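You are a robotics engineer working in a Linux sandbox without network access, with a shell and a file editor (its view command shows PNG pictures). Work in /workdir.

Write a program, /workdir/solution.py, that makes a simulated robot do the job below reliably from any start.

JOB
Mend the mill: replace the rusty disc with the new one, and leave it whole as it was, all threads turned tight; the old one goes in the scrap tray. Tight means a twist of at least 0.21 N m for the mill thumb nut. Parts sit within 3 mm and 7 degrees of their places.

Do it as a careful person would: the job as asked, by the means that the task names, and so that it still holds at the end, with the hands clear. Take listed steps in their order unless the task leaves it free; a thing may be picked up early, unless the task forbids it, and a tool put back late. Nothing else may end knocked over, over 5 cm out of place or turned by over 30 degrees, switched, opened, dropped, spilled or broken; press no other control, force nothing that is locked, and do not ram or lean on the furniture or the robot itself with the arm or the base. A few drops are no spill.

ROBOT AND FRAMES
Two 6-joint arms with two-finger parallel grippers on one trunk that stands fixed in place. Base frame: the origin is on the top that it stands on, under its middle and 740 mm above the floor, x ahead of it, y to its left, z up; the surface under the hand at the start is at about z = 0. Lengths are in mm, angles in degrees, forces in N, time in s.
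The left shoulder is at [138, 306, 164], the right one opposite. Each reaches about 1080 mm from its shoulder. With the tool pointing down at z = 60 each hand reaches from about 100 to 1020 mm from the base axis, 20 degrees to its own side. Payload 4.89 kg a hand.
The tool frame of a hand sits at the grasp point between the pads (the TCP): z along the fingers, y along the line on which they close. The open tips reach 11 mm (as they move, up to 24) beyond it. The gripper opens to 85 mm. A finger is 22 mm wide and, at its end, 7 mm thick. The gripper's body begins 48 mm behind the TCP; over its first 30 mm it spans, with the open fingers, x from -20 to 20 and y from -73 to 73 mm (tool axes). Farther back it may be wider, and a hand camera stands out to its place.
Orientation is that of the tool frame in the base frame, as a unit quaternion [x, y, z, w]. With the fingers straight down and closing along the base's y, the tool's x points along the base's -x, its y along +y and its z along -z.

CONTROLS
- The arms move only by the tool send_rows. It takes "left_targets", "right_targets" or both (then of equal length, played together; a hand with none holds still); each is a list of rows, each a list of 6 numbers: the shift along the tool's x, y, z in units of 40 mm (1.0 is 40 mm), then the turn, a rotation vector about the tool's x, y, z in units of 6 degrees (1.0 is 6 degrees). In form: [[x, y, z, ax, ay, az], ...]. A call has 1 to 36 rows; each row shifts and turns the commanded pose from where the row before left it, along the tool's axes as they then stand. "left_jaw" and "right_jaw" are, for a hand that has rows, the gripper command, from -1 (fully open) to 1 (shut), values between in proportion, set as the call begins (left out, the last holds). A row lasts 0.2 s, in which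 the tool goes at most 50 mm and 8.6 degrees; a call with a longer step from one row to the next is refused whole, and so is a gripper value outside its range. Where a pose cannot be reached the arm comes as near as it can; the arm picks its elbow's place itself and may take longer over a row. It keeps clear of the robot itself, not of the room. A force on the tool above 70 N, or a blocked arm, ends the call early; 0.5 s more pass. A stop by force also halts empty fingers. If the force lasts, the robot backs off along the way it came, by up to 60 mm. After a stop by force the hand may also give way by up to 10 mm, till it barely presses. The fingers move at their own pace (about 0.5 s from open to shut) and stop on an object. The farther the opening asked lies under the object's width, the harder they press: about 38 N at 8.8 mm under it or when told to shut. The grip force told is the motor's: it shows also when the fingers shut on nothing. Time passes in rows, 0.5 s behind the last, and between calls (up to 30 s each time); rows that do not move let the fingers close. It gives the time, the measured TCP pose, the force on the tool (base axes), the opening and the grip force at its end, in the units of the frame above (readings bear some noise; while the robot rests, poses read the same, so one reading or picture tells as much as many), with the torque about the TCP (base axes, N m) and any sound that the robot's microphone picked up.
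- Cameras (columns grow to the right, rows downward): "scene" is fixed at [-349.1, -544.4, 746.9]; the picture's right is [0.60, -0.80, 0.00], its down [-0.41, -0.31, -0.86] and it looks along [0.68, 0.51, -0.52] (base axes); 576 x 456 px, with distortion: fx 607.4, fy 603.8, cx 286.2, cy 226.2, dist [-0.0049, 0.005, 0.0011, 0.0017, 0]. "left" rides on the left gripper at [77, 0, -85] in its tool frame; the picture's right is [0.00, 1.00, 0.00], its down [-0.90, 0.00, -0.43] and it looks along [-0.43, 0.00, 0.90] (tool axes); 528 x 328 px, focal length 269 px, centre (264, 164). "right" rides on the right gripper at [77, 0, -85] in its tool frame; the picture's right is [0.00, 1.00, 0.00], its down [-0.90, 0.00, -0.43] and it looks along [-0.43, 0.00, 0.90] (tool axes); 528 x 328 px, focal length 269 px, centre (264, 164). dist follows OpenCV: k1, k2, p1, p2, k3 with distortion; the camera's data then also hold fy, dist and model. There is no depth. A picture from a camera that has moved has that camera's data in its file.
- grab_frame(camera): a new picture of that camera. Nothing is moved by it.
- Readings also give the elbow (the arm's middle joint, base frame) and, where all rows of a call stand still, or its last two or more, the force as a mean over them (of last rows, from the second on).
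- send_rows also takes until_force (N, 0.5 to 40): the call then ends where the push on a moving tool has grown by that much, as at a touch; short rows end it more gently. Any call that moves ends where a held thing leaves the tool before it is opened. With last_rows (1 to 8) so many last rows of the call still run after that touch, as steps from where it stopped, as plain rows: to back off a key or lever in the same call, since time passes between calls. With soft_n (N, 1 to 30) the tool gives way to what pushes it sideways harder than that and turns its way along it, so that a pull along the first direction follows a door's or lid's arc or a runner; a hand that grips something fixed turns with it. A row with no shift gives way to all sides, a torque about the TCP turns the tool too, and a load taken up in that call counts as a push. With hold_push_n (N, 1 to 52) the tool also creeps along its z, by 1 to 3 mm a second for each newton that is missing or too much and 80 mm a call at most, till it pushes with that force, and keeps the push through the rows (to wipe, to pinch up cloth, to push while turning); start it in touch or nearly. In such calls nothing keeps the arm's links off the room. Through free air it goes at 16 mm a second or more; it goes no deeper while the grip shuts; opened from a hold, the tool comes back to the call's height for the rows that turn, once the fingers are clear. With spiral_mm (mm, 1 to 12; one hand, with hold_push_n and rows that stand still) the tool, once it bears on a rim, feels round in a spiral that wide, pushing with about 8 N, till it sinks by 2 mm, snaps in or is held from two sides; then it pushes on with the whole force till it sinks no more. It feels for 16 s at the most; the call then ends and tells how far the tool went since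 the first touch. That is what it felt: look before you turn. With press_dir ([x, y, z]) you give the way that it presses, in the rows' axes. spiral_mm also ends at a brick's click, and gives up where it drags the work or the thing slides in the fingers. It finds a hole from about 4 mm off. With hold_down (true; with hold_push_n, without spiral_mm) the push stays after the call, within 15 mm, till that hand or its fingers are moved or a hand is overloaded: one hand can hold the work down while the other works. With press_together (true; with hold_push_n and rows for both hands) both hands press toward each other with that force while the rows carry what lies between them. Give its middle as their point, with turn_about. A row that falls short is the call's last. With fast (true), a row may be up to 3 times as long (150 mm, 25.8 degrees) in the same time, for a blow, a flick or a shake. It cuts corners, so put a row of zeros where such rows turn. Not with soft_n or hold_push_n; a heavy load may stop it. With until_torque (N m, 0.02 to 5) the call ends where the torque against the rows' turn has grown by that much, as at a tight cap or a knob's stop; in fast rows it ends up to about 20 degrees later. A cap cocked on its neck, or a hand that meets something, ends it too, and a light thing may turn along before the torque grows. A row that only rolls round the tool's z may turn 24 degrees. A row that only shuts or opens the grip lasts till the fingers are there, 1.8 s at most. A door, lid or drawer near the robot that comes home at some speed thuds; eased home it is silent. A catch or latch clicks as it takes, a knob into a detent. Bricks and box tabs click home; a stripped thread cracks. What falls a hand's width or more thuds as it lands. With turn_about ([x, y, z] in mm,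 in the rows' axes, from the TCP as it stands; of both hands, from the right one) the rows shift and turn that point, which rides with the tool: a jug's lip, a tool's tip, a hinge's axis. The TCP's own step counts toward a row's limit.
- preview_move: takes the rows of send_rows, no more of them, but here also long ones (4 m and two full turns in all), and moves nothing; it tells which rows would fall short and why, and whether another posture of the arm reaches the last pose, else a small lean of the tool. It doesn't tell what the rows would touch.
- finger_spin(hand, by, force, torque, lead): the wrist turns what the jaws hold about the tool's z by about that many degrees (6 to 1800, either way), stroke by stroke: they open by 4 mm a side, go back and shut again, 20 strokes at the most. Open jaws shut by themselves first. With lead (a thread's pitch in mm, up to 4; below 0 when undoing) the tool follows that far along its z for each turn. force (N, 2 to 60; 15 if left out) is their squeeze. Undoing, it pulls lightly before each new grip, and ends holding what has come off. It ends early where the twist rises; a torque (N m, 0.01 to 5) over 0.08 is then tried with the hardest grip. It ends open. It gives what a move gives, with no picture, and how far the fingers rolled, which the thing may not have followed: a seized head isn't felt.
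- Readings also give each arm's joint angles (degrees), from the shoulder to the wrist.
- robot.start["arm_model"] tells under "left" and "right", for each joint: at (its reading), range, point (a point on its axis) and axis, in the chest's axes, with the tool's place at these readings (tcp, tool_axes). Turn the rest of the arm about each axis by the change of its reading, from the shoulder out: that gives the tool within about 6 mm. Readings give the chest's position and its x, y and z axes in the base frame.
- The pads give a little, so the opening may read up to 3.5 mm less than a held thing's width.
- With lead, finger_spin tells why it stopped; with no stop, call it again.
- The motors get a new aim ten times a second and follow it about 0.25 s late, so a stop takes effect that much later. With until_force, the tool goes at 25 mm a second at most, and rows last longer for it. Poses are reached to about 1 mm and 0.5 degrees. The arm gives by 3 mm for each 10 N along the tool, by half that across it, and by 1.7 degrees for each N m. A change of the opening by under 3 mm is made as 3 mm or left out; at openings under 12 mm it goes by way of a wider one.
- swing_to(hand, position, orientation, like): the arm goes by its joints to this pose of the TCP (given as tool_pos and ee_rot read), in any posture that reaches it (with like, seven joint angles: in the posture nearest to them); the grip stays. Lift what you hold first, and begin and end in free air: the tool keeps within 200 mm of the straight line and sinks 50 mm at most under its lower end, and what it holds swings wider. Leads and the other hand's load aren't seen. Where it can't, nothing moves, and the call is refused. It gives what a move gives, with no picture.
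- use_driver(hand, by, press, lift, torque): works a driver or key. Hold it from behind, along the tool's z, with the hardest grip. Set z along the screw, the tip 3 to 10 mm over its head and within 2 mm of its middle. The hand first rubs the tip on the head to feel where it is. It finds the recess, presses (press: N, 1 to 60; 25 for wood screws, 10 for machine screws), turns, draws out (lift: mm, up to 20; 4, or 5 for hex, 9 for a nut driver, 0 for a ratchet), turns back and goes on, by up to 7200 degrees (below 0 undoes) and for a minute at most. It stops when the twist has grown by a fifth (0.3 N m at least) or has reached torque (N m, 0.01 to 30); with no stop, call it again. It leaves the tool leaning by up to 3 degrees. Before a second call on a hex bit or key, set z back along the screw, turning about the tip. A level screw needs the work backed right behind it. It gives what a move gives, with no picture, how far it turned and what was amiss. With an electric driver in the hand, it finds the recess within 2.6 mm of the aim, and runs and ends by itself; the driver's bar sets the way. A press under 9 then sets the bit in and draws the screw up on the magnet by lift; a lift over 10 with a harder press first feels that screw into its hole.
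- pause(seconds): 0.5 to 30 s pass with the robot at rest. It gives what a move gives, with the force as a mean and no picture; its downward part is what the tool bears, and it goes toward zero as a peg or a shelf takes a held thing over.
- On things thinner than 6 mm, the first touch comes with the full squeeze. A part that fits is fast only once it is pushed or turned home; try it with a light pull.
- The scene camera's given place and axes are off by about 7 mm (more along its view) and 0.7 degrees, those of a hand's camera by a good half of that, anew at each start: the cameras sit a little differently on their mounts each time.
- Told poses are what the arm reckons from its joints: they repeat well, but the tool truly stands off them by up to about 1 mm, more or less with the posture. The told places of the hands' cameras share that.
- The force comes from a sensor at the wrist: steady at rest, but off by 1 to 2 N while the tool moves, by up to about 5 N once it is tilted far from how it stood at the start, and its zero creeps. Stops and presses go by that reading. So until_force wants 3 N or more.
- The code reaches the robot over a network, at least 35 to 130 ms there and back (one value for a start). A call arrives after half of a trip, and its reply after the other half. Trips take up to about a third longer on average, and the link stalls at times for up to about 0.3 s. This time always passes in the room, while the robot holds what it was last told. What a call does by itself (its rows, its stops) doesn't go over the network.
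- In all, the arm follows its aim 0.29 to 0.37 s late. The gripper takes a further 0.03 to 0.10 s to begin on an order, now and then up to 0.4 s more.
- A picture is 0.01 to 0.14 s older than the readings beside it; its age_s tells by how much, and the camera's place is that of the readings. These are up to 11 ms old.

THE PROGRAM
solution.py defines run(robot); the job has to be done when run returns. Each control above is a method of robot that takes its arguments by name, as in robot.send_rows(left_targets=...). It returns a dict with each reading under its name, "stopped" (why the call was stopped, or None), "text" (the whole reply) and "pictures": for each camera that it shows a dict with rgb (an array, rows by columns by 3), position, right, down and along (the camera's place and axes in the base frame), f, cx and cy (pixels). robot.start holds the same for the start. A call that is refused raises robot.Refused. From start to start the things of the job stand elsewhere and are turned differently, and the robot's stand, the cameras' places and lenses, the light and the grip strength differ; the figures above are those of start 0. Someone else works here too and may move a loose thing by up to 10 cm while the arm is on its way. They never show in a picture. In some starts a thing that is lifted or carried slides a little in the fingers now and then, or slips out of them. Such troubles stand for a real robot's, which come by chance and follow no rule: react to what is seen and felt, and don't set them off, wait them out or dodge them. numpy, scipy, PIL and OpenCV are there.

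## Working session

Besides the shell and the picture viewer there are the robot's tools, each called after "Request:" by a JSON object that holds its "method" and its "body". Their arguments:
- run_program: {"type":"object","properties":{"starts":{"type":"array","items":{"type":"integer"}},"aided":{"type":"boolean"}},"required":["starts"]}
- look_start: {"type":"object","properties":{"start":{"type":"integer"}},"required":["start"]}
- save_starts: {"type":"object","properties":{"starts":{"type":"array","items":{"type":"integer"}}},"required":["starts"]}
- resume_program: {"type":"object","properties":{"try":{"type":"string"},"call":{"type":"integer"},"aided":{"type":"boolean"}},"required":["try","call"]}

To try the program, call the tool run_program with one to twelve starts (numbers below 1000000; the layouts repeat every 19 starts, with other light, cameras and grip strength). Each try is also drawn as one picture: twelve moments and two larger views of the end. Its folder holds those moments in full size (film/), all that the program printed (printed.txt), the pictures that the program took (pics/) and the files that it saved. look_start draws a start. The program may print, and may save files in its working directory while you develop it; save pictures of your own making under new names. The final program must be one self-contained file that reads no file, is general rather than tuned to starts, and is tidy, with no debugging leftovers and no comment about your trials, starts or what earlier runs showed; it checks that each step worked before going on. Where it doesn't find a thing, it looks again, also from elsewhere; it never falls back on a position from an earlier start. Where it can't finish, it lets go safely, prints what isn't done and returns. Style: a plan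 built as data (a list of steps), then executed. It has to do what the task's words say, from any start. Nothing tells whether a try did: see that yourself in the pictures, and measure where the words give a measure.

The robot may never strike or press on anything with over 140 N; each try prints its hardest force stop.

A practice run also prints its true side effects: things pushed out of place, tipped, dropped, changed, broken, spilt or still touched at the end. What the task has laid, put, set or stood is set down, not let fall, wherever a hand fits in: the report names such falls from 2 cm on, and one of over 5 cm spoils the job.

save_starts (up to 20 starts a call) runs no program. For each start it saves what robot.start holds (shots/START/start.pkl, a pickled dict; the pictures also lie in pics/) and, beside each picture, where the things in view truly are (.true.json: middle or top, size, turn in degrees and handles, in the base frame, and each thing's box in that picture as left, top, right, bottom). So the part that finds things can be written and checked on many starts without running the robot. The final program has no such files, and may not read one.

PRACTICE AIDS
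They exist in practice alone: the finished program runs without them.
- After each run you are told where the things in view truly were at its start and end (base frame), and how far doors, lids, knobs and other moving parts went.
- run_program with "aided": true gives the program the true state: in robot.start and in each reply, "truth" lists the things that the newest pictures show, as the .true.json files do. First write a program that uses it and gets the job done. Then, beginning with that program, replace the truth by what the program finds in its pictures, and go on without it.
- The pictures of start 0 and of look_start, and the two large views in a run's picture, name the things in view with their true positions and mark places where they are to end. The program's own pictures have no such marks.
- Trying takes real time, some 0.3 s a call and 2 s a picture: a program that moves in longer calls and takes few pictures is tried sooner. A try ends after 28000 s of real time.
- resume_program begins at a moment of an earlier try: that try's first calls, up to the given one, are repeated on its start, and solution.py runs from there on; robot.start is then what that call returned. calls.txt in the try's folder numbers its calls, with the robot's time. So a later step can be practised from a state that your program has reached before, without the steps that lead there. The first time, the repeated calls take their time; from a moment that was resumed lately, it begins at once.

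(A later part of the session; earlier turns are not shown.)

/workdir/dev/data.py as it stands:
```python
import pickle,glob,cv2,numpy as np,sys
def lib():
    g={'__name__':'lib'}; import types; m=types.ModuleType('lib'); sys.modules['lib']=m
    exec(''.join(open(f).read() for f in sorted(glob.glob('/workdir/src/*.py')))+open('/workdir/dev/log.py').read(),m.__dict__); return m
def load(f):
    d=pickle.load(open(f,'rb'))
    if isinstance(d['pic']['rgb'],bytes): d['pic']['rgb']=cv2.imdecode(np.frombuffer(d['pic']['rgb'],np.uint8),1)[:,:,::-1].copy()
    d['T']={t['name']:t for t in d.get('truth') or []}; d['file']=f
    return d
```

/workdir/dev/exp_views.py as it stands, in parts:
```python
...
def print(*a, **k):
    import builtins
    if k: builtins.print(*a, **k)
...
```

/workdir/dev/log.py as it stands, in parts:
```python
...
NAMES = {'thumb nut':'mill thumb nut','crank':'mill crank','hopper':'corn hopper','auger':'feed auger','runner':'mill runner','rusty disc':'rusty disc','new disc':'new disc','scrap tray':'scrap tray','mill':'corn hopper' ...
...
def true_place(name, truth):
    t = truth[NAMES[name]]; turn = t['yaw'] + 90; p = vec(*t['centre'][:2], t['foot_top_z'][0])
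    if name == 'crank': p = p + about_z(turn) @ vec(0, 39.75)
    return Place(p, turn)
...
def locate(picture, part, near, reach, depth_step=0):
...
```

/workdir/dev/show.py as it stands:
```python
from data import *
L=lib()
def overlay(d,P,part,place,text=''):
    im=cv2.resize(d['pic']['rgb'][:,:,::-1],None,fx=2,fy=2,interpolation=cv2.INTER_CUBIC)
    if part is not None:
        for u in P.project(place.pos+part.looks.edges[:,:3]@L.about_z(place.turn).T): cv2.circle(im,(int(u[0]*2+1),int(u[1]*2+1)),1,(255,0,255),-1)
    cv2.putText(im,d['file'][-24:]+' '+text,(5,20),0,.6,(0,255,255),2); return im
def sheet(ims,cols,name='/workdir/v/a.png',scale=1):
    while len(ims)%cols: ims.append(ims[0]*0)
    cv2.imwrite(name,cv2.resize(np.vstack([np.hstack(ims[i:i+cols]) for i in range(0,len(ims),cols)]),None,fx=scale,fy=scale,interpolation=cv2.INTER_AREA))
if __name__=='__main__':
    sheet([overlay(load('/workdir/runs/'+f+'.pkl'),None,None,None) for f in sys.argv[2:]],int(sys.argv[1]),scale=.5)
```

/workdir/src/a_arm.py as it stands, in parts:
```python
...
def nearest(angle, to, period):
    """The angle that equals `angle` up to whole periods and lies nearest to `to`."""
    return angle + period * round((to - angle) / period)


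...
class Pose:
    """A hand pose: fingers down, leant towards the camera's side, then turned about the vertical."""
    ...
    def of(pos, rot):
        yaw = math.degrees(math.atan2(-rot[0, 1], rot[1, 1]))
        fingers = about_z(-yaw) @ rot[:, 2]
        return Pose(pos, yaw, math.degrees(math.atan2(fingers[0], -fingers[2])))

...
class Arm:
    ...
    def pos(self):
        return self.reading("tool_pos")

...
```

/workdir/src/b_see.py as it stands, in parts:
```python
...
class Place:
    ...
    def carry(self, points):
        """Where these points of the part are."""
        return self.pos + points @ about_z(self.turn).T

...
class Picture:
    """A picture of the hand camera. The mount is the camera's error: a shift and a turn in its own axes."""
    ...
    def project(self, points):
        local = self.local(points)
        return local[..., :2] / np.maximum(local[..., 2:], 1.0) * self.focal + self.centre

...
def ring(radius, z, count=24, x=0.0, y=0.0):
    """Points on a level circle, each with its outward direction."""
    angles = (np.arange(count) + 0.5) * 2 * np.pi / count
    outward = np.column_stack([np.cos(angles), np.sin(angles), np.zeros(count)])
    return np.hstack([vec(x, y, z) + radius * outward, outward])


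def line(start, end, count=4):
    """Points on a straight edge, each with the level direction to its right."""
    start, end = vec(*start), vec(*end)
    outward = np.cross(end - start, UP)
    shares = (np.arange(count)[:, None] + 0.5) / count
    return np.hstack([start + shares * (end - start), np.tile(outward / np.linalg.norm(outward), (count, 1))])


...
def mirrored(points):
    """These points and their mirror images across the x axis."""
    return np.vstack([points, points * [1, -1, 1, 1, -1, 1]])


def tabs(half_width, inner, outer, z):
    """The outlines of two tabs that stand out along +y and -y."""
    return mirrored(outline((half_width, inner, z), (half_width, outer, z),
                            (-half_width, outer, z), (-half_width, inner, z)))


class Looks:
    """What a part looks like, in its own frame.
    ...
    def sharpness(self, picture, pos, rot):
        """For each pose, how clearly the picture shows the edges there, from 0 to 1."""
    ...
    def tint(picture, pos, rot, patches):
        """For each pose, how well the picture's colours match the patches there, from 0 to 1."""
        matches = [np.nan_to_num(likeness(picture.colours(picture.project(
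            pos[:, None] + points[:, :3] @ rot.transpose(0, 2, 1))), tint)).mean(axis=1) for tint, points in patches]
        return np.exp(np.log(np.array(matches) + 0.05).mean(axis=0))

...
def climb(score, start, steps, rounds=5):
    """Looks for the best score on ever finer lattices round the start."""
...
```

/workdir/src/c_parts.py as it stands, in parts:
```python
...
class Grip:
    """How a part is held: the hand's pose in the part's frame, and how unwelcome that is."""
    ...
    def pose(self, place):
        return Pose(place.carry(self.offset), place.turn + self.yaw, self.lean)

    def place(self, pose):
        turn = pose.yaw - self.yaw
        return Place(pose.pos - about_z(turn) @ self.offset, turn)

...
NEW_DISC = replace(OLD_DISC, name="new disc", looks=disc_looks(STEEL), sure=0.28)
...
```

```bash
cd /workdir/runs && sed -i "s/ {'stops so far.*//" 030_start108/log.txt && sed -n 192,221p 030_start108/log.txt | grep -v "form[0-9]" | cut -c1-300; grep -n "limit" 030_start108/log.txt | cut -c1-400; python3 - <<'EOF'
import pickle,glob
f=sorted(glob.glob('/workdir/shots/*/start.pkl'))[0]; d=pickle.load(open(f,'rb'))
m=d['arm_model']['left']; print({k:m[k] for k in m if k in('range','at')})
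EOF
cd ../dev; cat zoom.py; python3 show.py 2 030_start108/p023 030_start108/p024 030_start108/p028 030_start108/p031
```

```text
220 t362 move_along<move<let_go [330.9, 434.1, 61.2] yaw 90.0 tilt 33.0 F [-0.1, 1.0, -0.7] T 0.01 w 72.4 
222 t365 move_along<travel<sight [332.2, 438.2, 239.4] yaw 90.2 tilt 0.2 F [-0.3, 0.1, -0.5] T 0.01 w 72.4 
223 t366 look<sight<find [331.9, 438.6, 240.0] yaw 90.2 tilt 0.2 F [-0.1, 0.1, -0.2] T 0.02 w 72.4 
224 PIC p016 ['sight', 'find'] 
   # LOCATE rusty disc q 0.50 at [331.6 440.1] 1 reach 150 known 1.1 1.0 err [-0.4  0.1 -4. ] 1.0 tilt 0
226 t372 move_along<travel<sight [329.8, 439.2, 239.4] yaw -89.7 tilt 0.2 F [-0.3, 0.1, -0.7] T 0.01 w 72.4 
227 t373 look<sight<find [329.8, 439.3, 239.4] yaw -89.5 tilt 0.2 F [-0.1, 0.4, -1.1] T 0.0 w 72.4 
228 PIC p017 ['sight', 'find'] 
   # LOCATE scrap tray q 0.56 at [330.1 439.6] 0 reach 150 known 0.2 0.0 err [ 0.1 -0.4  0. ] 0.5 tilt 0
   # STEP put on the new disc
229 t378 move_along<travel<guesses [331.2, -150.4, 429.7] yaw 0.1 tilt 14.8 F [0.1, 0.6, -0.9] T 0.06 w 72.4 
230 t379 look<guesses<take_from_bench [331.9, -149.8, 430.2] yaw 0.1 tilt 14.9 F [-0.3, 0.6, -0.8] T 0.06 w 72.4 
231 PIC p018 ['guesses', 'take_from_bench'] 
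   # LOCATE new disc q 0.32 at [142.6 215.9] 58 reach 450  err [-0.4 -1.1  0. ] 0.8 tilt 0
233 t384 move_along<travel<sight [142.0, 215.4, 325.7] yaw 90.4 tilt 0.1 F [-0.3, 0.0, -0.5] T 0.01 w 72.4 
234 t385 look<sight<take_from_bench [142.1, 215.4, 325.8] yaw 90.4 tilt 0.0 F [-0.4, 0.0, -0.4] T 0.01 w 72.4 
235 PIC p019 ['sight', 'take_from_bench'] 
   # LOCATE new disc q 0.42 at [143.  216.1] 57 reach 150  err [ 0.  -0.9  0. ] 0.1 tilt 0
236 preview ['best_grip', 'take_from_bench'] left hand would fall short: row 7, 8, 9 (row 7: the arm would meet the robot's body; short by 13.0 mm and 3.0 degrees; no clear posture reac
237 preview ['best_grip', 'take_from_bench'] left hand would fall short: row 4, 5, 6 (row 4: joint 6 at its end (1 is at the shoulder); short by 8.0 mm and 2.0 degrees; another posture 
238 preview ['best_grip', 'take_from_bench'] left hand would fall short: row 8, 9 (row 8: the arm would meet the robot's body; short by 41.0 mm and 0.0 degrees; no clear posture reaches
239 preview ['best_grip', 'take_from_bench'] left hand would fall short: row 5, 6 (row 5: the arm would meet the robot's body; short by 36.0 mm and 0.0 degrees; no clear posture reaches
240 preview ['best_grip', 'take_from_bench'] left hand would fall short: row 7, 8, 9 (row 7: the arm would meet the robot's body; short by 14.0 mm and 1.0 degrees; no clear posture reac
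   # BEST_GRIP (90, -20, '', 327, 12)
242 t391 move_along<travel<shut_on [146.4, 214.4, 51.3] yaw -32.9 tilt 20.3 F [0.3, 0.0, -1.5] T 0.04 w 72.4 
243 t392 jaws<shut_on<take_from_bench [146.3, 214.4, 51.4] yaw -32.8 tilt 20.1 F [0.3, 0.0, -1.0] T 0.04 w 72.4 
244 t394 feel<shut_on<take_from_bench [146.1, 214.6, 24.6] yaw -32.8 tilt 20.2 F [-0.3, 0.8, -0.2] T 0.06 w 72.4 
245 t395 move_along<move<settle [146.1, 214.6, 24.7] yaw -32.8 tilt 20.1 F [-0.3, 0.6, -0.3] T 0.04 w 72.4 
246 t396 move_along<move<settle [144.9, 214.2, 23.7] yaw -32.8 tilt 20.1 F [0.1, 0.6, -0.6] T 0.05 w 72.4 
247 t397 move_along<move<settle [146.1, 214.5, 24.7] yaw -32.7 tilt 19.8 F [0.0, 0.8, -1.1] T 0.06 w 72.4 
150:178 t280 jaws<let_go<set_down [359.5, 620.6, 70.1] yaw -89.8 tilt 0.1 F [-0.1, 0.3, 0.0] T 0.0 w 58.5 stopped in row 1 : the force on the tool passed its limit at 70 N (the readings are from after the stop)
{'at': [-34.19, -7.23, 0.01, 93.68, 86.44, 89.97, -34.2], 'range': [[-170.0, 170.0], [-95.0, 112.0], [0.0, 0.0], [2.0, 164.0], [-66.0, 273.0], [-170.0, 170.0], [-175.0, 175.0]]}
from show import *
C=pickle.load(open('/workdir/v/cal.pkl','rb'))
PARTS={p.name:p for p in (L.NUT,L.CRANK,L.HOPPER,L.AUGER,L.RUNNER,L.OLD_DISC,L.NEW_DISC,L.TRAY)}
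ims=[]
for n,idx,R in (('auger',54,40),('thumb nut',72,40),('crank',66,90),('new disc',42,80)):
  for run in ('018_start1','018_start7','018_start11','018_start14','018_start6'):
    run='/workdir/runs/'+run; step={'auger':'put on the auger','thumb nut':'screw the thumb nut tight','crank':'put on the crank','new disc':'put on the new disc'}[n]
    d=[d for d in (load(f'{run}/p{i:03d}.pkl') for i in range(idx-2,idx+2)) if d['step']==step and d['who'][2]=='_see'][-1]
    P=L.Picture(d['pic'],C[run][0]); p=PARTS[n]; pl=L.true_place(n,d['T']); e,q=L.locate(P,p,pl.pos,20)
    print(n,np.round(L.about_z(-np.degrees(np.arctan2(-d['rot'][0,1],d['rot'][1,1])))@(e.pos-pl.pos),1)[:2],round(L.nearest(e.turn-pl.turn,0,p.period),1),end='; ')
    c=P.project(e.pos+(min(p.height,18) if n!='auger' else 70)*L.UP+(L.about_z(e.turn)@[0,-35,0] if n=='crank' else 0)); k=160/R
    M=np.array([[k,0,160-k*c[0]],[0,k,160-k*c[1]]]); im=cv2.warpAffine(d['pic']['rgb'][:,:,::-1],M,(320,320),flags=cv2.INTER_CUBIC); im=(255*(im/255.)**.7).astype(np.uint8)
    for u in P.project(e.pos+p.looks.edges[:,:3]@L.about_z(e.turn).T): cv2.circle(im,(int(round((u[0]-c[0])*k+160)),int(round((u[1]-c[1])*k+160))),1,(255,0,255),-1)
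    ims.append(im)
  print()
sheet(ims,5)
```

View /workdir/v/a.png

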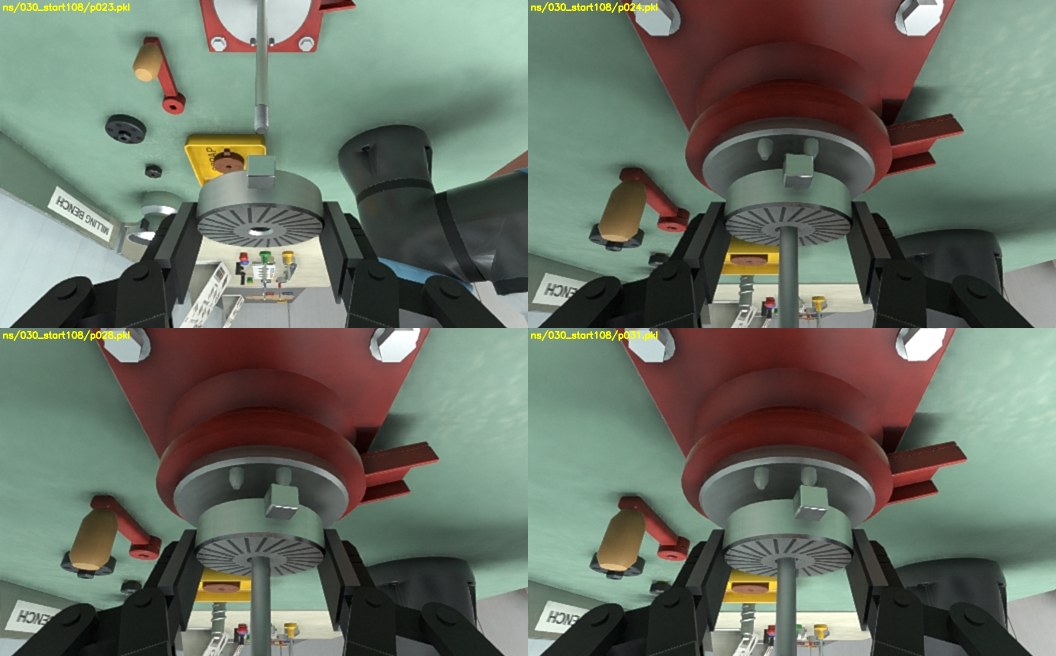

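```bash
cd /workdir/runs && sed -n 137,160p 030_start108/log.txt | grep -v "form[0-9]" | cut -c1-230; cat > ../dev/gaps.py <<'EOF'
import sys,glob,re,numpy as np,collections
H={'new disc':70.5,'runner':86.5,'auger':145.5,'hopper':139,'crank':171,'thumb nut':195.5}; R=collections.defaultdict(list); odd=[]
for f in sorted(sum((glob.glob('/workdir/runs/%s*/log.txt'%a) for a in sys.argv[1:]),[])):
    part=None; seq=[]
    def end():
        if seq:
            R[part].append(seq[-1])
            if len([s for s in seq if s=='s' or s=='m' or s>3.5])>0: odd.append('%s %s %s'%(f.split('/')[-2][4:],part,seq[:14]))
    for l in open(f):
        if '# STEP' in l or 'TROUBLE' in l: end(); seq=[]
        if '# STEP put on the' in l: part=l.split('put on the ')[1].strip()
        if 'feel<thread_on' in l: seq.append(round(eval(re.search(r'\[.*?\]',l).group(0))[2]-H[part],1))
        if 'spiral<' in l: seq.append('s')
for p,v in R.items(): print(p,np.percentile([x for x in v if x!='s'],[0,5,50,95,100]))
print('\n'.join(odd))
EOF
python3 ../dev/gaps.py 025 030 | cut -c1-150
```

```text
   # LOCATE hopper q 0.43 at [509.1 620.1] 0 reach 150 known 0.7 0.1 err [ 0.1 -0.9  0. ] 0.2 tilt 0
   # STEP take off the auger
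166 t256 move_along<travel<shut_on [271.6, 138.8, 212.4] yaw -89.8 tilt 0.2 F [-0.6, 0.0, -0.1] T 0.03 w 35.2  
167 t257 jaws<shut_on<take_from_mill [271.1, 138.9, 212.4] yaw -89.8 tilt 0.0 F [0.0, 0.2, -0.4] T 0.02 w 60.4  
168 t261 feel<shut_on<take_from_mill [271.4, 138.7, 144.6] yaw -89.8 tilt 0.0 F [-0.2, 0.5, -0.1] T 0.02 w 60.4  
169 t262 move_along<move<settle [271.4, 138.7, 144.7] yaw -89.8 tilt 0.0 F [-0.2, 0.4, -0.1] T 0.02 w 60.4  
170 t263 move_along<move<settle [269.7, 140.3, 145.6] yaw -89.8 tilt 0.0 F [-0.6, 0.5, -0.1] T 0.0 w 60.4  
171 t265 jaws<shut_on<take_from_mill [269.6, 140.3, 145.8] yaw -89.8 tilt 0.0 F [-1.3, 0.8, 2.8] T 0.0 w 29.9  
   # FREE_SPOT (array([ 90., 480.]), 0)
174 t270 feel<travel<set_down [269.4, 141.0, 258.6] yaw -89.8 tilt 0.0 F [-0.6, 0.1, -2.0] T 0.0 w 29.9  
175 t275 move_along<travel<set_down [358.9, 621.0, 108.6] yaw -89.8 tilt 0.1 F [-0.1, -0.1, -1.5] T -0.01 w 29.9  
176 t279 feel<set_down<lay_aside [358.9, 621.4, 69.6] yaw -89.8 tilt 0.1 F [-0.2, 0.7, 0.1] T 0.0 w 29.9 stopped in row 16 : FORCE; the commanded pose now lies on the row's line, as far along as the tool got 
177 t280 move_along<move<let_go [359.4, 620.5, 70.0] yaw -89.8 tilt 0.1 F [-0.4, 0.2, -1.3] T -0.01 w 29.9  
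178 t280 jaws<let_go<set_down [359.5, 620.6, 70.1] yaw -89.8 tilt 0.1 F [-0.1, 0.3, 0.0] T 0.0 w 58.5 stopped in row 1 : the force on the tool passed its limit at 70 N (the readings are from after the stop)
179 t281 move_along<move<let_go [359.3, 620.2, 119.7] yaw -89.8 tilt 0.1 F [-0.4, 0.1, -1.3] T -0.02 w 29.9 
181 t283 move_along<travel<sight [358.3, 622.2, 240.7] yaw -89.8 tilt 0.1 F [-0.2, 0.2, -0.7] T -0.02 w 29.9 
182 t284 look<sight<find [358.4, 622.3, 240.3] yaw -89.8 tilt 0.1 F [-0.3, 0.2, -0.3] T -0.02 w 29.9 
183 PIC p013 ['sight', 'find'] 
   # LOCATE auger q 0.49 at [359.6 619.9] 16 reach 150 known 1.7 15.8 err [-0.4 -1.1  0. ] 20.0 tilt 0
   # STEP take off the runner
184 t288 move_along<travel<shut_on [269.7, 145.1, 212.4] yaw -90.0 tilt 33.0 F [-1.1, 0.4, -0.4] T 0.07 w 29.9 
185 t290 jaws<shut_on<take_from_mill [269.7, 145.1, 212.5] yaw -90.0 tilt 33.1 F [-0.7, 0.9, -0.8] T 0.05 w 72.1 
186 t297 feel<shut_on<take_from_mill [270.2, 144.4, 87.9] yaw -90.0 tilt 33.1 F [-0.9, 0.8, 0.1] T 0.08 w 72.1 
187 t298 move_along<move<settle [270.1, 144.4, 87.9] yaw -90.0 tilt 33.1 F [-1.2, 0.5, -0.1] T 0.1 w 72.1 
new disc [-0.9   -0.485 -0.1    0.6    2.5  ]
runner [-0.8   -0.585 -0.1    3.18   3.4  ]
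auger [-2.6  -1.   -0.35  1.01  3.1 ]
hopper [-1.1   -0.67   0.     0.785  0.8  ]
crank [-1.6   -1.1   -0.2    0.555  5.5  ]
thumb nut [-1.4  -1.   -0.5   0.19  0.5 ]
start60 runner [115.1, 's', 84.3, 's', 0.0]
start61 new disc [88.2, -0.4]
start61 runner [99.0, 84.4, 's', 2.5]
start61 auger [18.3, 18.3, 's', -0.5]
start62 runner [83.8, 84.1, 's', -0.8]
start62 crank [22.7, 's', -1.6]
start63 runner [98.9, 84.3, 's', 0.1]
start65 runner [102.0, 87.0, 's', 2.5]
start66 new disc [130.2, 's', -0.9]
start66 runner [99.6, -0.4]
start66 crank [23.4, 's', -1.1]
start67 auger [18.4, 18.2, 's', -0.7]
start67 crank [22.7, 's', -0.7]
start68 new disc [7.9, -0.3]
start69 new disc [130.3, 's', -0.2]
start71 new disc [130.9, 's', 0.3]
start71 runner [103.0, 's', 3.3]
start71 crank [22.9, 's', -0.8]
start101 new disc [90.5, -0.3]
start102 new disc [129.9, 's', -0.4]
start102 auger [18.4, 18.1, 's', -2.6]
start103 new disc [115.1, -0.3]
start103 runner [21.7, -0.2]
start104 new disc [130.3, 's', -0.1]
start104 runner [98.9, -0.6]
start105 runner [100.0, 84.6, 's', 0.0]
start106 new disc [4.4, 0.0]
start106 runner [63.4, 0.0]
start106 crank [23.0, 's', -0.1]
start107 runner [84.2, -0.3]
start107 crank [7.5, -0.1]
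start108 new disc [97.6, 6.8, 's', 6.7, 's', 6.2, 's', 5.8, 's', 5.3, 's', 5.2, 's', 4.8]
start108 runner [100.3, 85.1, 's', 7.3, 's', 7.2, 's', 7.0, 's', 6.9, 's', 6.8, 's', 6.7]
start108 runner [6.7, 6.7, 's', 6.2, 's', 6.1, 's', 6.1, 's', 5.6, 's', 5.5, 's', 5.4]
start108 runner [6.7, 6.7, 's', 6.6, 's', 6.2, 's', 5.8, 's', 5.9, 's', 5.7, 's', 5.4]
start108 auger [17.9, 12.5, 's', 6.5, 's', 5.8, 's', 3.1]
start108 crank [12.9, 12.8, 's', 12.5, 's', 12.5, 's', 12.4, 's', 12.4, 's', 12.2, 's', 12.2]
start108 crank [23.5, 's', 12.9, 's', 13.1, 's', 12.7, 's', 12.6, 's', 12.7, 's', 12.6, 's']
start108 crank [24.0, 's', 12.7, 's', 12.9, 's', 12.5, 's', 12.2, 's', 12.1, 's', 11.9, 's']
start108 crank [24.6, 's', 13.8, 's', 14.0, 's', 13.7, 's', 13.4, 's', 13.1, 's', 13.2, 's']
start108 crank [24.1, 's', 12.7, 's', 13.0, 's', 12.7, 's', 12.7, 's', 12.6, 's', 12.5, 's']
start108 crank [23.9, 's', 13.2, 's', 13.2, 's', 12.8, 's', 12.7, 's', 12.5, 's', 12.7, 's']
start108 crank [12.8, 12.8, 's', 11.7, 's', 11.3, 12.2, 's', 11.7, 's', 11.4, 5.5]
start108 crank [13.6, 13.6, 's', 13.2, 's', 13.1, 's', 13.1, 's', 13.1, 's', 13.2, 's', 13.0]
start108 crank [24.0, 's', 12.8, 's', 12.5, 's', 12.6, 's', 12.5, 's', 12.7, 's', 12.5, 's']
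start108 crank [24.0, 's', 12.9, 's', 12.9, 's', 12.8, 's', 12.7, 's', 12.6, 's', 12.4, 's']
start109 new disc [68.5, 0.0]
start109 runner [99.2, -0.2]
start110 new disc [114.5, 0.1]
start110 auger [18.2, 18.2, 's', -0.6]
start111 new disc [116.2, 0.3]
start111 runner [114.7, 's', -0.2]
start111 thumb nut [7.1, 's', -1.0]
```

```bash
cd /workdir/runs && for s in 025_start61 025_start65 025_start71; do awk '/STEP put on the runner/,/STEP put on the auger/' $s/log.txt | awk '/thread_on/{f=1} f' | sed 's/the commanded pose now.*//' | cut -c1-170; done; grep -h "SLIDE" 025*/log.txt 030*/log.txt | awk '{v=$NF; $NF=""; k=$0; n[k]++; s[k]+=v; if(!(k in mx)||v>mx[k])mx[k]=v} END{for(k in n) print k, n[k], s[k]/n[k], mx[k]}'
```

```text
262 t424 move_along<travel<thread_on [219.4, -54.8, 243.1] yaw -90.4 tilt 33.0 F [2.3, 0.2, -0.8] T -0.16 w 56.1  
264 PIC p022 ['has_slid', 'thread_on'] HELD runner off [ 0.2  0.2 -0.5] turn 0.4 tilt 0
   # SLIDE runner 0.1
265 t426 move_along<move<settle [220.2, -55.4, 227.1] yaw -90.4 tilt 32.9 F [2.5, 0.0, -0.4] T -0.16 w 56.1  
266 t429 feel<thread_on<put_on [220.6, -55.8, 185.5] yaw -90.4 tilt 32.9 F [2.2, 0.1, -1.1] T -0.14 w 56.1 stopped in row 11 : FORCE; 
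267 t430 feel<thread_on<put_on [220.5, -55.7, 170.9] yaw -90.4 tilt 32.9 F [2.2, 0.9, -1.2] T -0.16 w 56.1 stopped in row 5 : FORCE; 
269 PIC p023 ['has_slid', 'thread_on'] HELD runner off [-0.6 -0.5 -0.4] turn 0.4 tilt 1
   # SLIDE runner 1.0
270 t444 spiral<thread_on<put_on [220.3, -56.1, 90.9] yaw -90.4 tilt 32.9 F [2.2, -0.1, -0.3] T -0.13 w 56.1  
271 t445 feel<thread_on<put_on [220.5, -55.9, 89.0] yaw -90.3 tilt 33.1 F [1.9, 0.1, -0.8] T -0.11 w 55.7 stopped in row 2 : FORCE; 
273 PIC p024 ['turn_true', 'put_on'] HELD runner off [-0.8 -0.4 -2.8] turn 4.3 tilt 0
   # LOCATE runner q 0.13 at [220.2 -62.4] 2 reach 1  err [ 0.2 -2.4  0. ] -2.5 tilt 0
274 t447 move_along<move<let_go [220.5, -55.1, 90.7] yaw -90.3 tilt 33.2 F [1.7, 0.1, -0.9] T -0.11 w 55.7  
275 t449 jaws<let_go<put_on [220.4, -55.1, 90.7] yaw -90.3 tilt 33.1 F [1.9, 0.4, 1.9] T -0.13 w 72.4  
276 t450 move_along<move<let_go [220.0, -55.5, 223.5] yaw -90.3 tilt 33.1 F [2.4, 0.0, 1.6] T -0.15 w 72.4  
   # STEP put on the auger
264 t428 move_along<travel<thread_on [368.8, -104.5, 241.9] yaw -89.8 tilt 32.7 F [0.2, -0.6, -4.4] T -0.03 w 55.5  
266 PIC p022 ['has_slid', 'thread_on'] HELD runner off [ 1.   0.8 -2.4] turn -4.2 tilt 0
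   # SLIDE runner -2.9
267 t431 move_along<move<settle [370.2, -104.5, 226.8] yaw -89.8 tilt 33.2 F [0.4, -0.9, -4.2] T -0.03 w 55.5  
268 t433 feel<thread_on<put_on [370.1, -105.0, 188.5] yaw -89.9 tilt 33.1 F [-0.6, -0.9, -4.0] T 0.01 w 55.5 stopped in row 10 : FORCE; 
269 t435 feel<thread_on<put_on [369.8, -104.9, 173.5] yaw -89.9 tilt 33.1 F [0.4, 0.0, -3.9] T -0.02 w 55.5 stopped in row 5 : FORCE; 
271 PIC p023 ['has_slid', 'thread_on'] HELD runner off [ 1.2  0.2 -3.2] turn -4.1 tilt 1
   # SLIDE runner -1.2
272 t445 spiral<thread_on<put_on [369.4, -105.1, 93.3] yaw -89.9 tilt 33.1 F [0.9, -0.8, -4.3] T -0.05 w 55.5  
273 t447 feel<thread_on<put_on [370.2, -104.5, 89.0] yaw -89.8 tilt 32.9 F [0.3, -0.9, -2.8] T 0.01 w 55.5 stopped in row 3 : FORCE; 
275 PIC p024 ['turn_true', 'put_on'] HELD runner off [ 0.4 -0.1 -2.6] turn -4.1 tilt 0
   # LOCATE runner q 0.17 at [ 369.6 -110.9] 55 reach 1  err [-0.4 -0.9  0. ] -1.0 tilt 0
276 t449 move_along<move<turn_true [370.1, -104.2, 89.5] yaw -84.8 tilt 33.0 F [0.2, -1.4, -4.2] T -0.03 w 55.5  
278 PIC p025 ['turn_true', 'put_on'] HELD runner off [ 0.9 -0.2 -2.9] turn -4.2 tilt 0
   # LOCATE runner q 0.17 at [ 370.2 -111.7] 1 reach 1  err [ 0.2 -1.7  0. ] -0.4 tilt 0
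279 t451 move_along<move<let_go [369.7, -104.4, 89.7] yaw -84.9 tilt 33.1 F [0.8, -0.6, -4.6] T -0.07 w 55.5  
280 t452 jaws<let_go<put_on [369.7, -104.4, 89.6] yaw -84.8 tilt 33.1 F [0.7, -0.4, -1.2] T -0.07 w 72.5  
281 t454 move_along<move<let_go [369.5, -103.2, 223.2] yaw -84.8 tilt 33.1 F [0.6, -1.4, -1.6] T -0.05 w 72.5  
   # STEP put on the auger
262 t445 move_along<travel<thread_on [320.6, 146.0, 242.6] yaw -89.6 tilt 33.1 F [0.7, 2.2, -2.9] T -0.03 w 56.1  
264 PIC p023 ['has_slid', 'thread_on'] HELD runner off [ 1.1 -0.   0. ] turn -0.4 tilt 0
   # SLIDE runner 0.1
265 t447 move_along<move<settle [319.8, 145.3, 227.3] yaw -89.6 tilt 33.2 F [0.7, 2.4, -2.4] T -0.03 w 56.1  
266 t449 feel<thread_on<put_on [320.4, 144.6, 189.5] yaw -89.6 tilt 33.1 F [0.6, 2.5, -2.8] T -0.02 w 56.1 stopped in row 10 : FORCE; 
268 PIC p024 ['has_slid', 'thread_on'] HELD runner off [-0.2  0.5 -4. ] turn 3.6 tilt 0
   # SLIDE runner -4.0
269 t463 spiral<thread_on<put_on [320.4, 145.3, 109.5] yaw -89.6 tilt 33.2 F [-1.2, 1.6, -2.6] T 0.03 w 56.1  
270 t465 feel<thread_on<put_on [320.3, 145.1, 89.8] yaw -89.7 tilt 33.4 F [0.2, 2.3, -2.0] T 0.02 w 56.1 stopped in row 6 : FORCE; 
272 PIC p025 ['turn_true', 'put_on'] HELD runner off [-0.2 -0.2 -3.6] turn 3.6 tilt 1
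   # LOCATE runner q 0.16 at [320.5 138.9] 5 reach 1  err [ 0.5 -1.1  0. ] 0.8 tilt 1
273 t467 move_along<move<turn_true [320.5, 144.6, 90.5] yaw -94.1 tilt 32.8 F [0.3, 2.4, -2.2] T 0.02 w 56.1  
275 PIC p026 ['turn_true', 'put_on'] HELD runner off [-0.3 -0.2 -4. ] turn 4.1 tilt 1
   # LOCATE runner q 0.16 at [320.  138.1] 0 reach 1  err [ 0.  -1.9  0. ] 0.0 tilt 1
276 t469 move_along<move<let_go [320.5, 144.5, 90.8] yaw -94.1 tilt 32.8 F [0.6, 2.5, -2.3] T 0.0 w 56.1  
277 t470 jaws<let_go<put_on [320.5, 144.7, 91.7] yaw -94.1 tilt 32.8 F [0.3, 2.4, 0.1] T 0.0 w 72.4  
278 t472 move_along<move<let_go [320.4, 144.9, 223.7] yaw -94.1 tilt 32.8 F [0.1, 2.7, 0.7] T 0.01 w 72.4  
   # STEP put on the auger
# SLIDE new disc  41 -0.360976 2.5
# SLIDE crank  178 -0.670787 6.0
# SLIDE runner  76 0.823684 3.6
# SLIDE thumb nut  25 -0.944 0.6
# SLIDE hopper  24 -1.3125 3.0
# SLIDE auger  31 -0.0548387 4.2
```

```bash
cd /workdir/dev && cat data.py && cat > held.py <<'EOF'
from show import *
import collections,re
from multiprocessing import Pool
PARTS={p.name:p for p in (L.NUT,L.CRANK,L.HOPPER,L.AUGER,L.RUNNER,L.OLD_DISC,L.NEW_DISC)}
def job(f):
    d=load(f)
    if not d['held'] or L.NAMES[d['held']] not in d['T'] or d['who'][2] not in('thread_on','put_on','turn_true') and d['who'][1] not in ('turn_true',): return
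    p=PARTS[d['held']]; P=L.Picture(d['pic'],d['mount']); g=L.Grip(*d['grip']); pose=L.Pose.of(d['pos'],d['rot']); e=g.place(pose); t=L.true_place(p.name,d['T'])
    s,q=L.locate(P,p,e.pos,1)
    return p.name,e.pos[2]<175,round(L.nearest(s.turn-t.turn,0,p.period),1),round(L.nearest(t.turn-e.turn,0,p.period),1),round(q,2),f[14:]
if __name__=='__main__':
    fs=sorted(sum((glob.glob('/workdir/runs/%s*/p*.pkl'%a) for a in sys.argv[1:]),[])); fs=[f for f in fs if 'start108' not in f or int(f[-7:-4])<90]
    R=collections.defaultdict(list)
    with Pool(2) as pool:
        for r in pool.map(job,fs):
            if r: R[r[:2]].append(r[2:])
    for k,v in sorted(R.items()):
        print(k,len(v),'err',np.percentile([x[0] for x in v],[0,10,50,90,100]),'true',np.percentile([x[1] for x in v],[0,10,50,90,100]),'q',np.percentile([x[2] for x in v],[0,50]))
EOF
python3 held.py 025 030
```

```text
import pickle,glob,cv2,numpy as np,sys
def lib():
    g={'__name__':'lib'}; import types; m=types.ModuleType('lib'); sys.modules['lib']=m
    exec(''.join(open(f).read() for f in sorted(glob.glob('/workdir/src/*.py')))+open('/workdir/dev/log.py').read(),m.__dict__); return m
def load(f):
    d=pickle.load(open(f,'rb'))
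    if isinstance(d['pic']['rgb'],bytes): d['pic']['rgb']=cv2.imdecode(np.frombuffer(d['pic']['rgb'],np.uint8),1)[:,:,::-1].copy()
    d['T']={t['name']:t for t in d.get('truth') or []}; d['file']=f
    return d
('auger', np.False_) 24 err [-8.1  -3.36 -0.15  2.14  9.8 ] true [-7.2  -1.68 -0.2   1.    1.5 ] q [0.22 0.37]
('auger', np.True_) 6 err [-23.8  -22.4  -15.1    0.05   2.2 ] true [-10.2   -9.2   -0.55  -0.25  -0.2 ] q [0.11 0.12]
('crank', np.False_) 23 err [-1.5  -1.18 -0.2   0.18  0.5 ] true [-1.6 -0.8 -0.2  0.3  0.4] q [0.16 0.24]
('crank', np.True_) 28 err [-1.4  -1.   -0.15  0.43  0.5 ] true [-1.6 -0.9 -0.3  0.4  0.8] q [0.11  0.135]
('hopper', np.False_) 23 err [-14.1  -10.52   6.1    7.96   8.6 ] true [-0.5  -0.48  0.    0.38  0.4 ] q [0.04 0.09]
('new disc', np.False_) 29 err [-54.5  -46.32 -35.2    0.34  15.4 ] true [-1.3  -1.    0.    0.86  1.5 ] q [0.13 0.16]
('new disc', np.True_) 12 err [-45.1  -44.54 -38.5    0.64   2.8 ] true [-15.5  -15.27 -14.45  -7.39  -6.4 ] q [0.1   0.165]
('runner', np.False_) 28 err [-1.9  -1.66 -0.05  1.1   2.  ] true [-4.2  -1.13 -0.25  0.43  1.  ] q [0.16 0.21]
('runner', np.True_) 76 err [-19.1 -15.4   0.3   2.2  19.8] true [-4.2  -0.9   0.2   2.25  4.3 ] q [0.08 0.14]
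('thumb nut', np.False_) 25 err [-10.2   -5.12   2.8    7.76  11.5 ] true [-0.7  -0.56 -0.2   0.26  0.7 ] q [0.3  0.35]
```

```bash
cd /workdir/dev && cat > held2.py <<'EOF'
from show import *
import collections,re
from multiprocessing import Pool
PARTS={p.name:p for p in (L.NUT,L.CRANK,L.HOPPER,L.AUGER,L.RUNNER,L.OLD_DISC,L.NEW_DISC)}
about_z,about_y,UP,lattice=L.about_z,L.about_y,L.UP,L.lattice
def corners():
    p=lattice((-4.7,4.7),(-37,37),np.arange(2,10,1.5)); return np.hstack([p,np.sign(p)*(1,0,0)])
D2=L.Looks(edges=[(L.EITHER, L.ring(28, 16, 32)), (L.LIGHTER, L.ring(4.8, 16, 10)), (L.EITHER, L.tabs(4.7, 28.5, 37, 11)),(L.EITHER,corners())],skirt=[(L.EITHER, L.ring(28, 0))],core=L.NEW_DISC.looks.core,marks=L.NEW_DISC.looks.patches[3:])
def slide_of(picture, looks, place, pose):
    level = about_z(pose.yaw)
    def score(slides):
        pitch = level @ about_y(slides[:, 2:3]) @ level.T
        pos = pose.pos + pitch @ (place.pos - pose.pos) + slides[:, :2] @ np.array([level[:, 0], UP])
        rot = pitch @ about_z(place.turn+slides[:,3:])
        return (looks.sharpness(picture, pos, rot) + 0.3 * looks.tint(picture, pos, rot, looks.patches)
                - 0.004 * slides[:, 0] ** 2 - 0.0015 * np.abs(slides[:, 2]))
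    tries = lattice((-1, 0, 1), np.arange(-30, 9, 0.75), np.arange(-18, 19, 3),[0])
    best=L.climb(score, tries[score(tries).argmax()], (0.5, 0.5, 1.5,0), rounds=3)
    tries=best+lattice([0],[0],[0],np.arange(-28,29,1)); best=tries[score(tries).argmax()]
    return L.climb(score,best,(.3,.3,.7,.5),rounds=2)
def job(f):
    d=load(f)
    if not d['held'] or L.NAMES[d['held']] not in d['T'] or d['who'][2] not in('thread_on','put_on','turn_true') and d['who'][1] not in ('turn_true',): return
    p=PARTS[d['held']]; P=L.Picture(d['pic'],d['mount']); g=L.Grip(*d['grip']); pose=L.Pose.of(d['pos'],d['rot']); e=g.place(pose); t=L.true_place(p.name,d['T'])
    s=slide_of(P,D2 if 'disc' in p.name else p.looks,e,pose)
    return p.name,bool(e.pos[2]<175),round(L.nearest(e.turn+s[3]-t.turn,0,p.period),1),round(L.nearest(t.turn-e.turn,0,p.period),1),round(e.pos[2]+s[1]-t.pos[2],1),f[14:]
if __name__=='__main__':
    fs=sorted(sum((glob.glob('/workdir/runs/%s*/p*.pkl'%a) for a in sys.argv[1:]),[])); fs=[f for f in fs if 'start108' not in f or int(f[-7:-4])<50]
    R=collections.defaultdict(list)
    with Pool(2) as pool:
        for r in pool.map(job,fs):
            if r: R[r[:2]].append(r[2:])
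    for k,v in sorted(R.items()):
        print(k,len(v),'err',np.percentile([x[0] for x in v],[0,10,50,90,100]).round(1),'true',np.percentile([x[1] for x in v],[0,50,100]),'z err',np.percentile([x[2] for x in v],[0,10,50,90,100]).round(1))
EOF
python3 held2.py 025 026 030
```

```text
('auger', False) 26 err [-4.3 -3.2 -0.4  2.2  3.7] true [-6.  -0.2  7.7] z err [-1.8 -1.  -0.2  0.4  1.5]
('auger', True) 6 err [-3.4 -0.8  2.6  6.7  8.2] true [-7.2  -0.55 -0.2 ] z err [ -0.3   0.    1.   64.2 126. ]
('crank', False) 26 err [-1.1 -0.8 -0.1  0.6  1.3] true [-1.6 -0.2  0.8] z err [-4.4 -3.4 -1.8 -0.2  1.4]
('crank', True) 32 err [-0.8 -0.6  0.2  1.   1.9] true [-1.6 -0.3  1.4] z err [-26.4  -8.9  -1.2   0.2   1.5]
('hopper', False) 28 err [-10.   -8.6   0.    6.7  12. ] true [-0.5  0.   4.7] z err [ -3.3  -2.    0.    9.7 160.5]
('new disc', False) 32 err [-1.5 -0.8  0.3  1.7 15.7] true [-1.6 -0.1  1.5] z err [-2.1 -1.6 -0.8  0.2  2.2]
('new disc', True) 12 err [-0.2  0.1  0.5  1.  15.9] true [-15.5  -14.45  -6.4 ] z err [-1.7 -1.6 -1.2 -0.8 -0.6]
('runner', False) 30 err [-8.8 -1.5 -0.1  0.7  1.8] true [-4.2 -0.3  3.3] z err [ -0.9  -0.4   0.4   1.2 203.2]
('runner', True) 47 err [-1.8 -0.7  0.2  1.3  2. ] true [-4.2 -0.1  4.3] z err [-0.7 -0.2  0.4  0.8  1.4]
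('thumb nut', False) 27 err [-7.4 -2.4  0.3  9.7 16. ] true [-0.7 -0.2  0.7] z err [-3.5 -2.  -0.6  0.2  0.8]
```

```bash
cd /workdir/dev && sed -i "s/skirt=\[(L.EITHER, L.ring(28, 0))\]/skirt=[(L.EITHER, L.ring(28, 0)),(L.EITHER,L.mirrored(L.line((4.7,37,0),(-4.7,37,0),6)))]/" held2.py && sed -i "s/if not d\['held'\] or/if not d['held'] or 'disc' not in d['held'] or/" held2.py && cat >> held2.py <<'EOF'
        print([x for x in v if abs(x[0])>3])
EOF
python3 held2.py 025 026 030 020
```

```text
('new disc', False) 42 err [-1.5 -0.7  0.2  1.5 15.7] true [-1.6 -0.   3.7] z err [-2.2 -1.2 -0.6  0.2  4.3]
[(np.float64(14.7), 0.6, np.float64(-0.8), '020_start32/p023.pkl'), (np.float64(15.7), -0.5, np.float64(-0.6), '026_start70/p024.pkl'), (np.float64(15.6), -1.3, np.float64(-2.2), '030_start108/p023.pkl')]
('new disc', True) 14 err [-0.8 -0.5  0.4  1.4 15.8] true [-15.5 -14.3   3.8] z err [-1.6 -1.5 -1.2 -0.6  1.2]
[(np.float64(15.8), -15.3, np.float64(-1.6), '030_start108/p035.pkl')]
```

```bash
cd /workdir/dev && cat > /tmp/z.py <<'EOF'
import sys; sys.path.insert(0,'/workdir/dev')
from held2 import *
ims=[]
for f in ('020_start32/p023','026_start70/p024','030_start108/p023','030_start108/p035'):
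    d=load('/workdir/runs/%s.pkl'%f); P=L.Picture(d['pic'],d['mount']); t=L.true_place('new disc',d['T'])
    im=cv2.resize(d['pic']['rgb'][130:260,184:344,::-1],None,fx=4,fy=4,interpolation=cv2.INTER_CUBIC)
    for u in P.project(t.carry(D2.edges[:,:3])): cv2.circle(im,(int((u[0]-184)*4+2),int((u[1]-130)*4+2)),1,(255,0,255),-1)
    ims.append(im)
sheet(ims,2)
EOF
python3 /tmp/z.py
```

```text
(no output)
```

View /workdir/v/a.png

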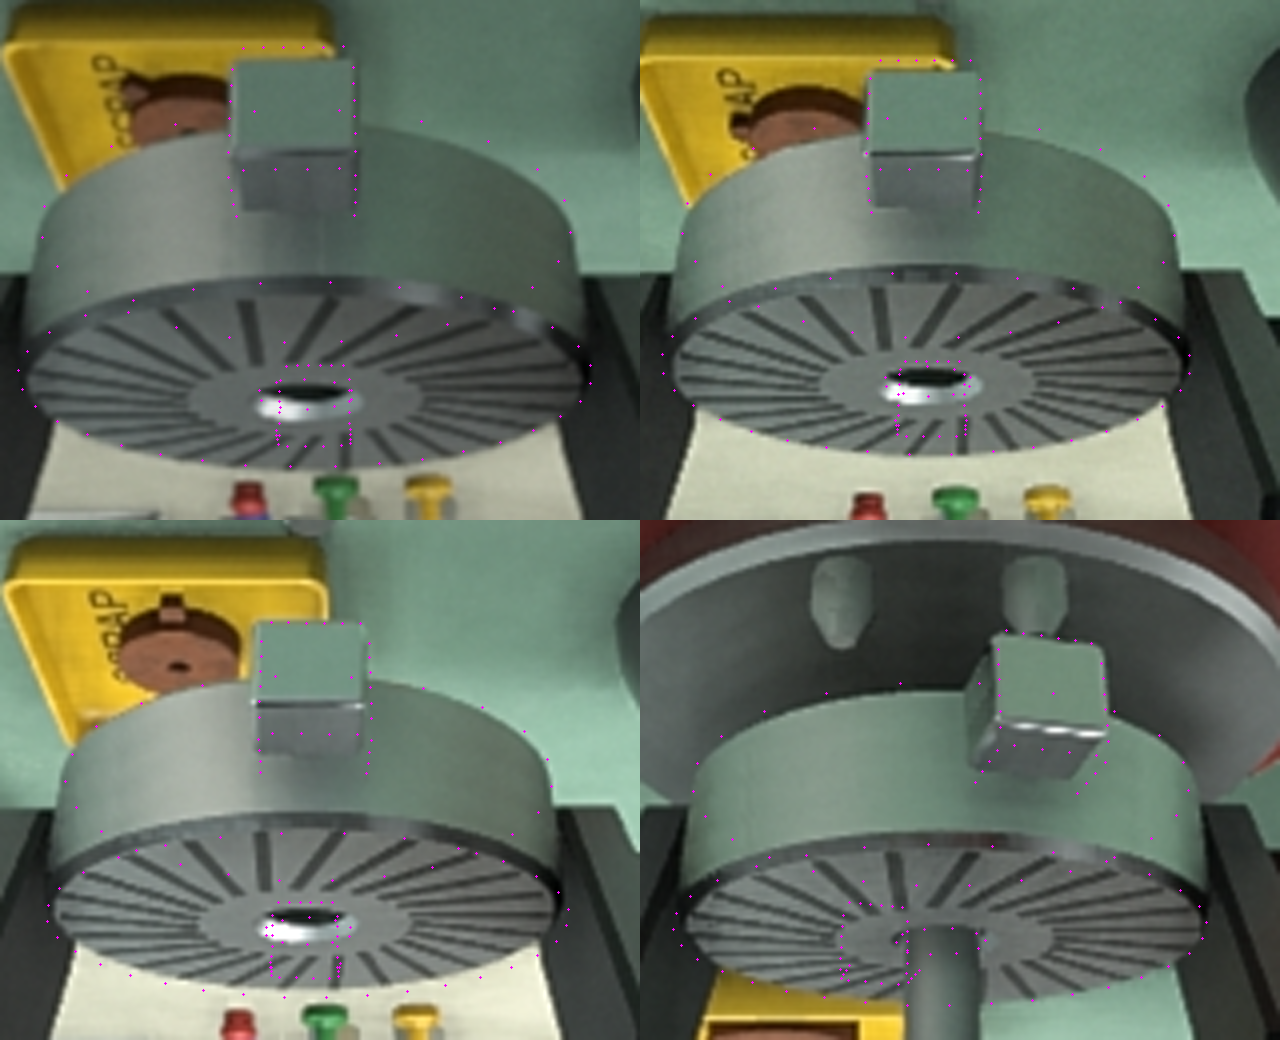

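```bash
cd /workdir/dev && for v in "4.5,37,10,0.8" "4.6,37,10,0.6" "4.4,36.5,10,0.8" "4.5,37,9.7,1"; do IFS=, read w o t b <<< "$v"; python3 - <<EOF
import re
s=open('held2.py').read()
s=re.sub(r'def corners.*?marks=L.NEW_DISC.looks.patches\[3:\]\)','''def corners():
    p=lattice((-$w,$w),(-$o,$o),np.arange(2,10,1.5)); return np.hstack([p,np.sign(p)*(1,0,0)])
D2=L.Looks(edges=[(L.EITHER, L.ring(28, 16, 32)), (L.LIGHTER, L.ring(4.8, 16, 10)), (L.EITHER, L.tabs($w, 28.5, $o, $t)),(L.EITHER,corners())],skirt=[(L.EITHER, L.ring(28, 0)),(L.EITHER,L.mirrored(L.line(($w,$o,$b),(-$w,$o,$b),6)))],core=L.NEW_DISC.looks.core,marks=L.NEW_DISC.looks.patches[3:])''',s,flags=re.S)
open('held2.py','w').write(s)
EOF
echo $v; python3 held2.py 025 026 030 020 | cut -c1-250; done
```

```text
4.5,37,10,0.8
('new disc', False) 42 err [-1.5 -0.8  0.2  1.  14.7] true [-1.6 -0.   3.7] z err [-1.9 -1.5 -0.6  0.2  2.6]
[(np.float64(14.7), 0.6, np.float64(-0.9), '020_start32/p023.pkl')]
('new disc', True) 14 err [-0.9 -0.7  0.4 15.3 15.6] true [-15.5 -14.3   3.8] z err [-1.5 -1.4 -0.9 -0.5  0.7]
[(np.float64(14.9), -14.9, np.float64(-0.7), '030_start108/p031.pkl'), (np.float64(15.5), -15.5, np.float64(-1.0), '030_start108/p034.pkl'), (np.float64(15.6), -15.3, np.float64(-0.8), '030_start108/p035.pkl')]
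4.6,37,10,0.6
('new disc', False) 42 err [-0.9 -0.6  0.4  1.2 14.4] true [-1.6 -0.   3.7] z err [-2.1 -1.5 -0.6  0.2  2.4]
[(np.float64(14.4), 0.6, np.float64(-0.2), '020_start32/p023.pkl')]
('new disc', True) 14 err [-0.9 -0.7  0.4  1.   1.1] true [-15.5 -14.3   3.8] z err [-1.5 -1.4 -1.  -0.5  0.7]
[]
4.4,36.5,10,0.8
('new disc', False) 42 err [-1.5 -0.7  0.3  1.  14.9] true [-1.6 -0.   3.7] z err [-1.9 -1.6 -0.8  0.3  2.7]
[(np.float64(14.9), 0.6, np.float64(-0.9), '020_start32/p023.pkl')]
('new disc', True) 14 err [-0.8 -0.2  1.  15.2 15.3] true [-15.5 -14.3   3.8] z err [-1.6 -1.4 -1.  -0.4  0.6]
[(np.float64(15.1), -14.3, np.float64(-0.5), '030_start108/p028.pkl'), (np.float64(14.6), -14.9, np.float64(-1.5), '030_start108/p031.pkl'), (np.float64(15.2), -15.5, np.float64(-0.8), '030_start108/p034.pkl'), (np.float64(15.3), -15.3, np.float64(-0
4.5,37,9.7,1
('new disc', False) 42 err [-1.  -0.7  0.2  1.2 14.7] true [-1.6 -0.   3.7] z err [-2.  -1.4 -0.6  0.3  2.2]
[(np.float64(14.7), 0.6, np.float64(-1.0), '020_start32/p023.pkl')]
('new disc', True) 14 err [-0.8 -0.5  0.2 11.  15.5] true [-15.5 -14.3   3.8] z err [-1.7 -1.3 -1.2 -0.6  0.7]
[(np.float64(15.5), -15.5, np.float64(-0.8), '030_start108/p034.pkl'), (np.float64(15.3), -15.3, np.float64(-0.8), '030_start108/p035.pkl')]
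```

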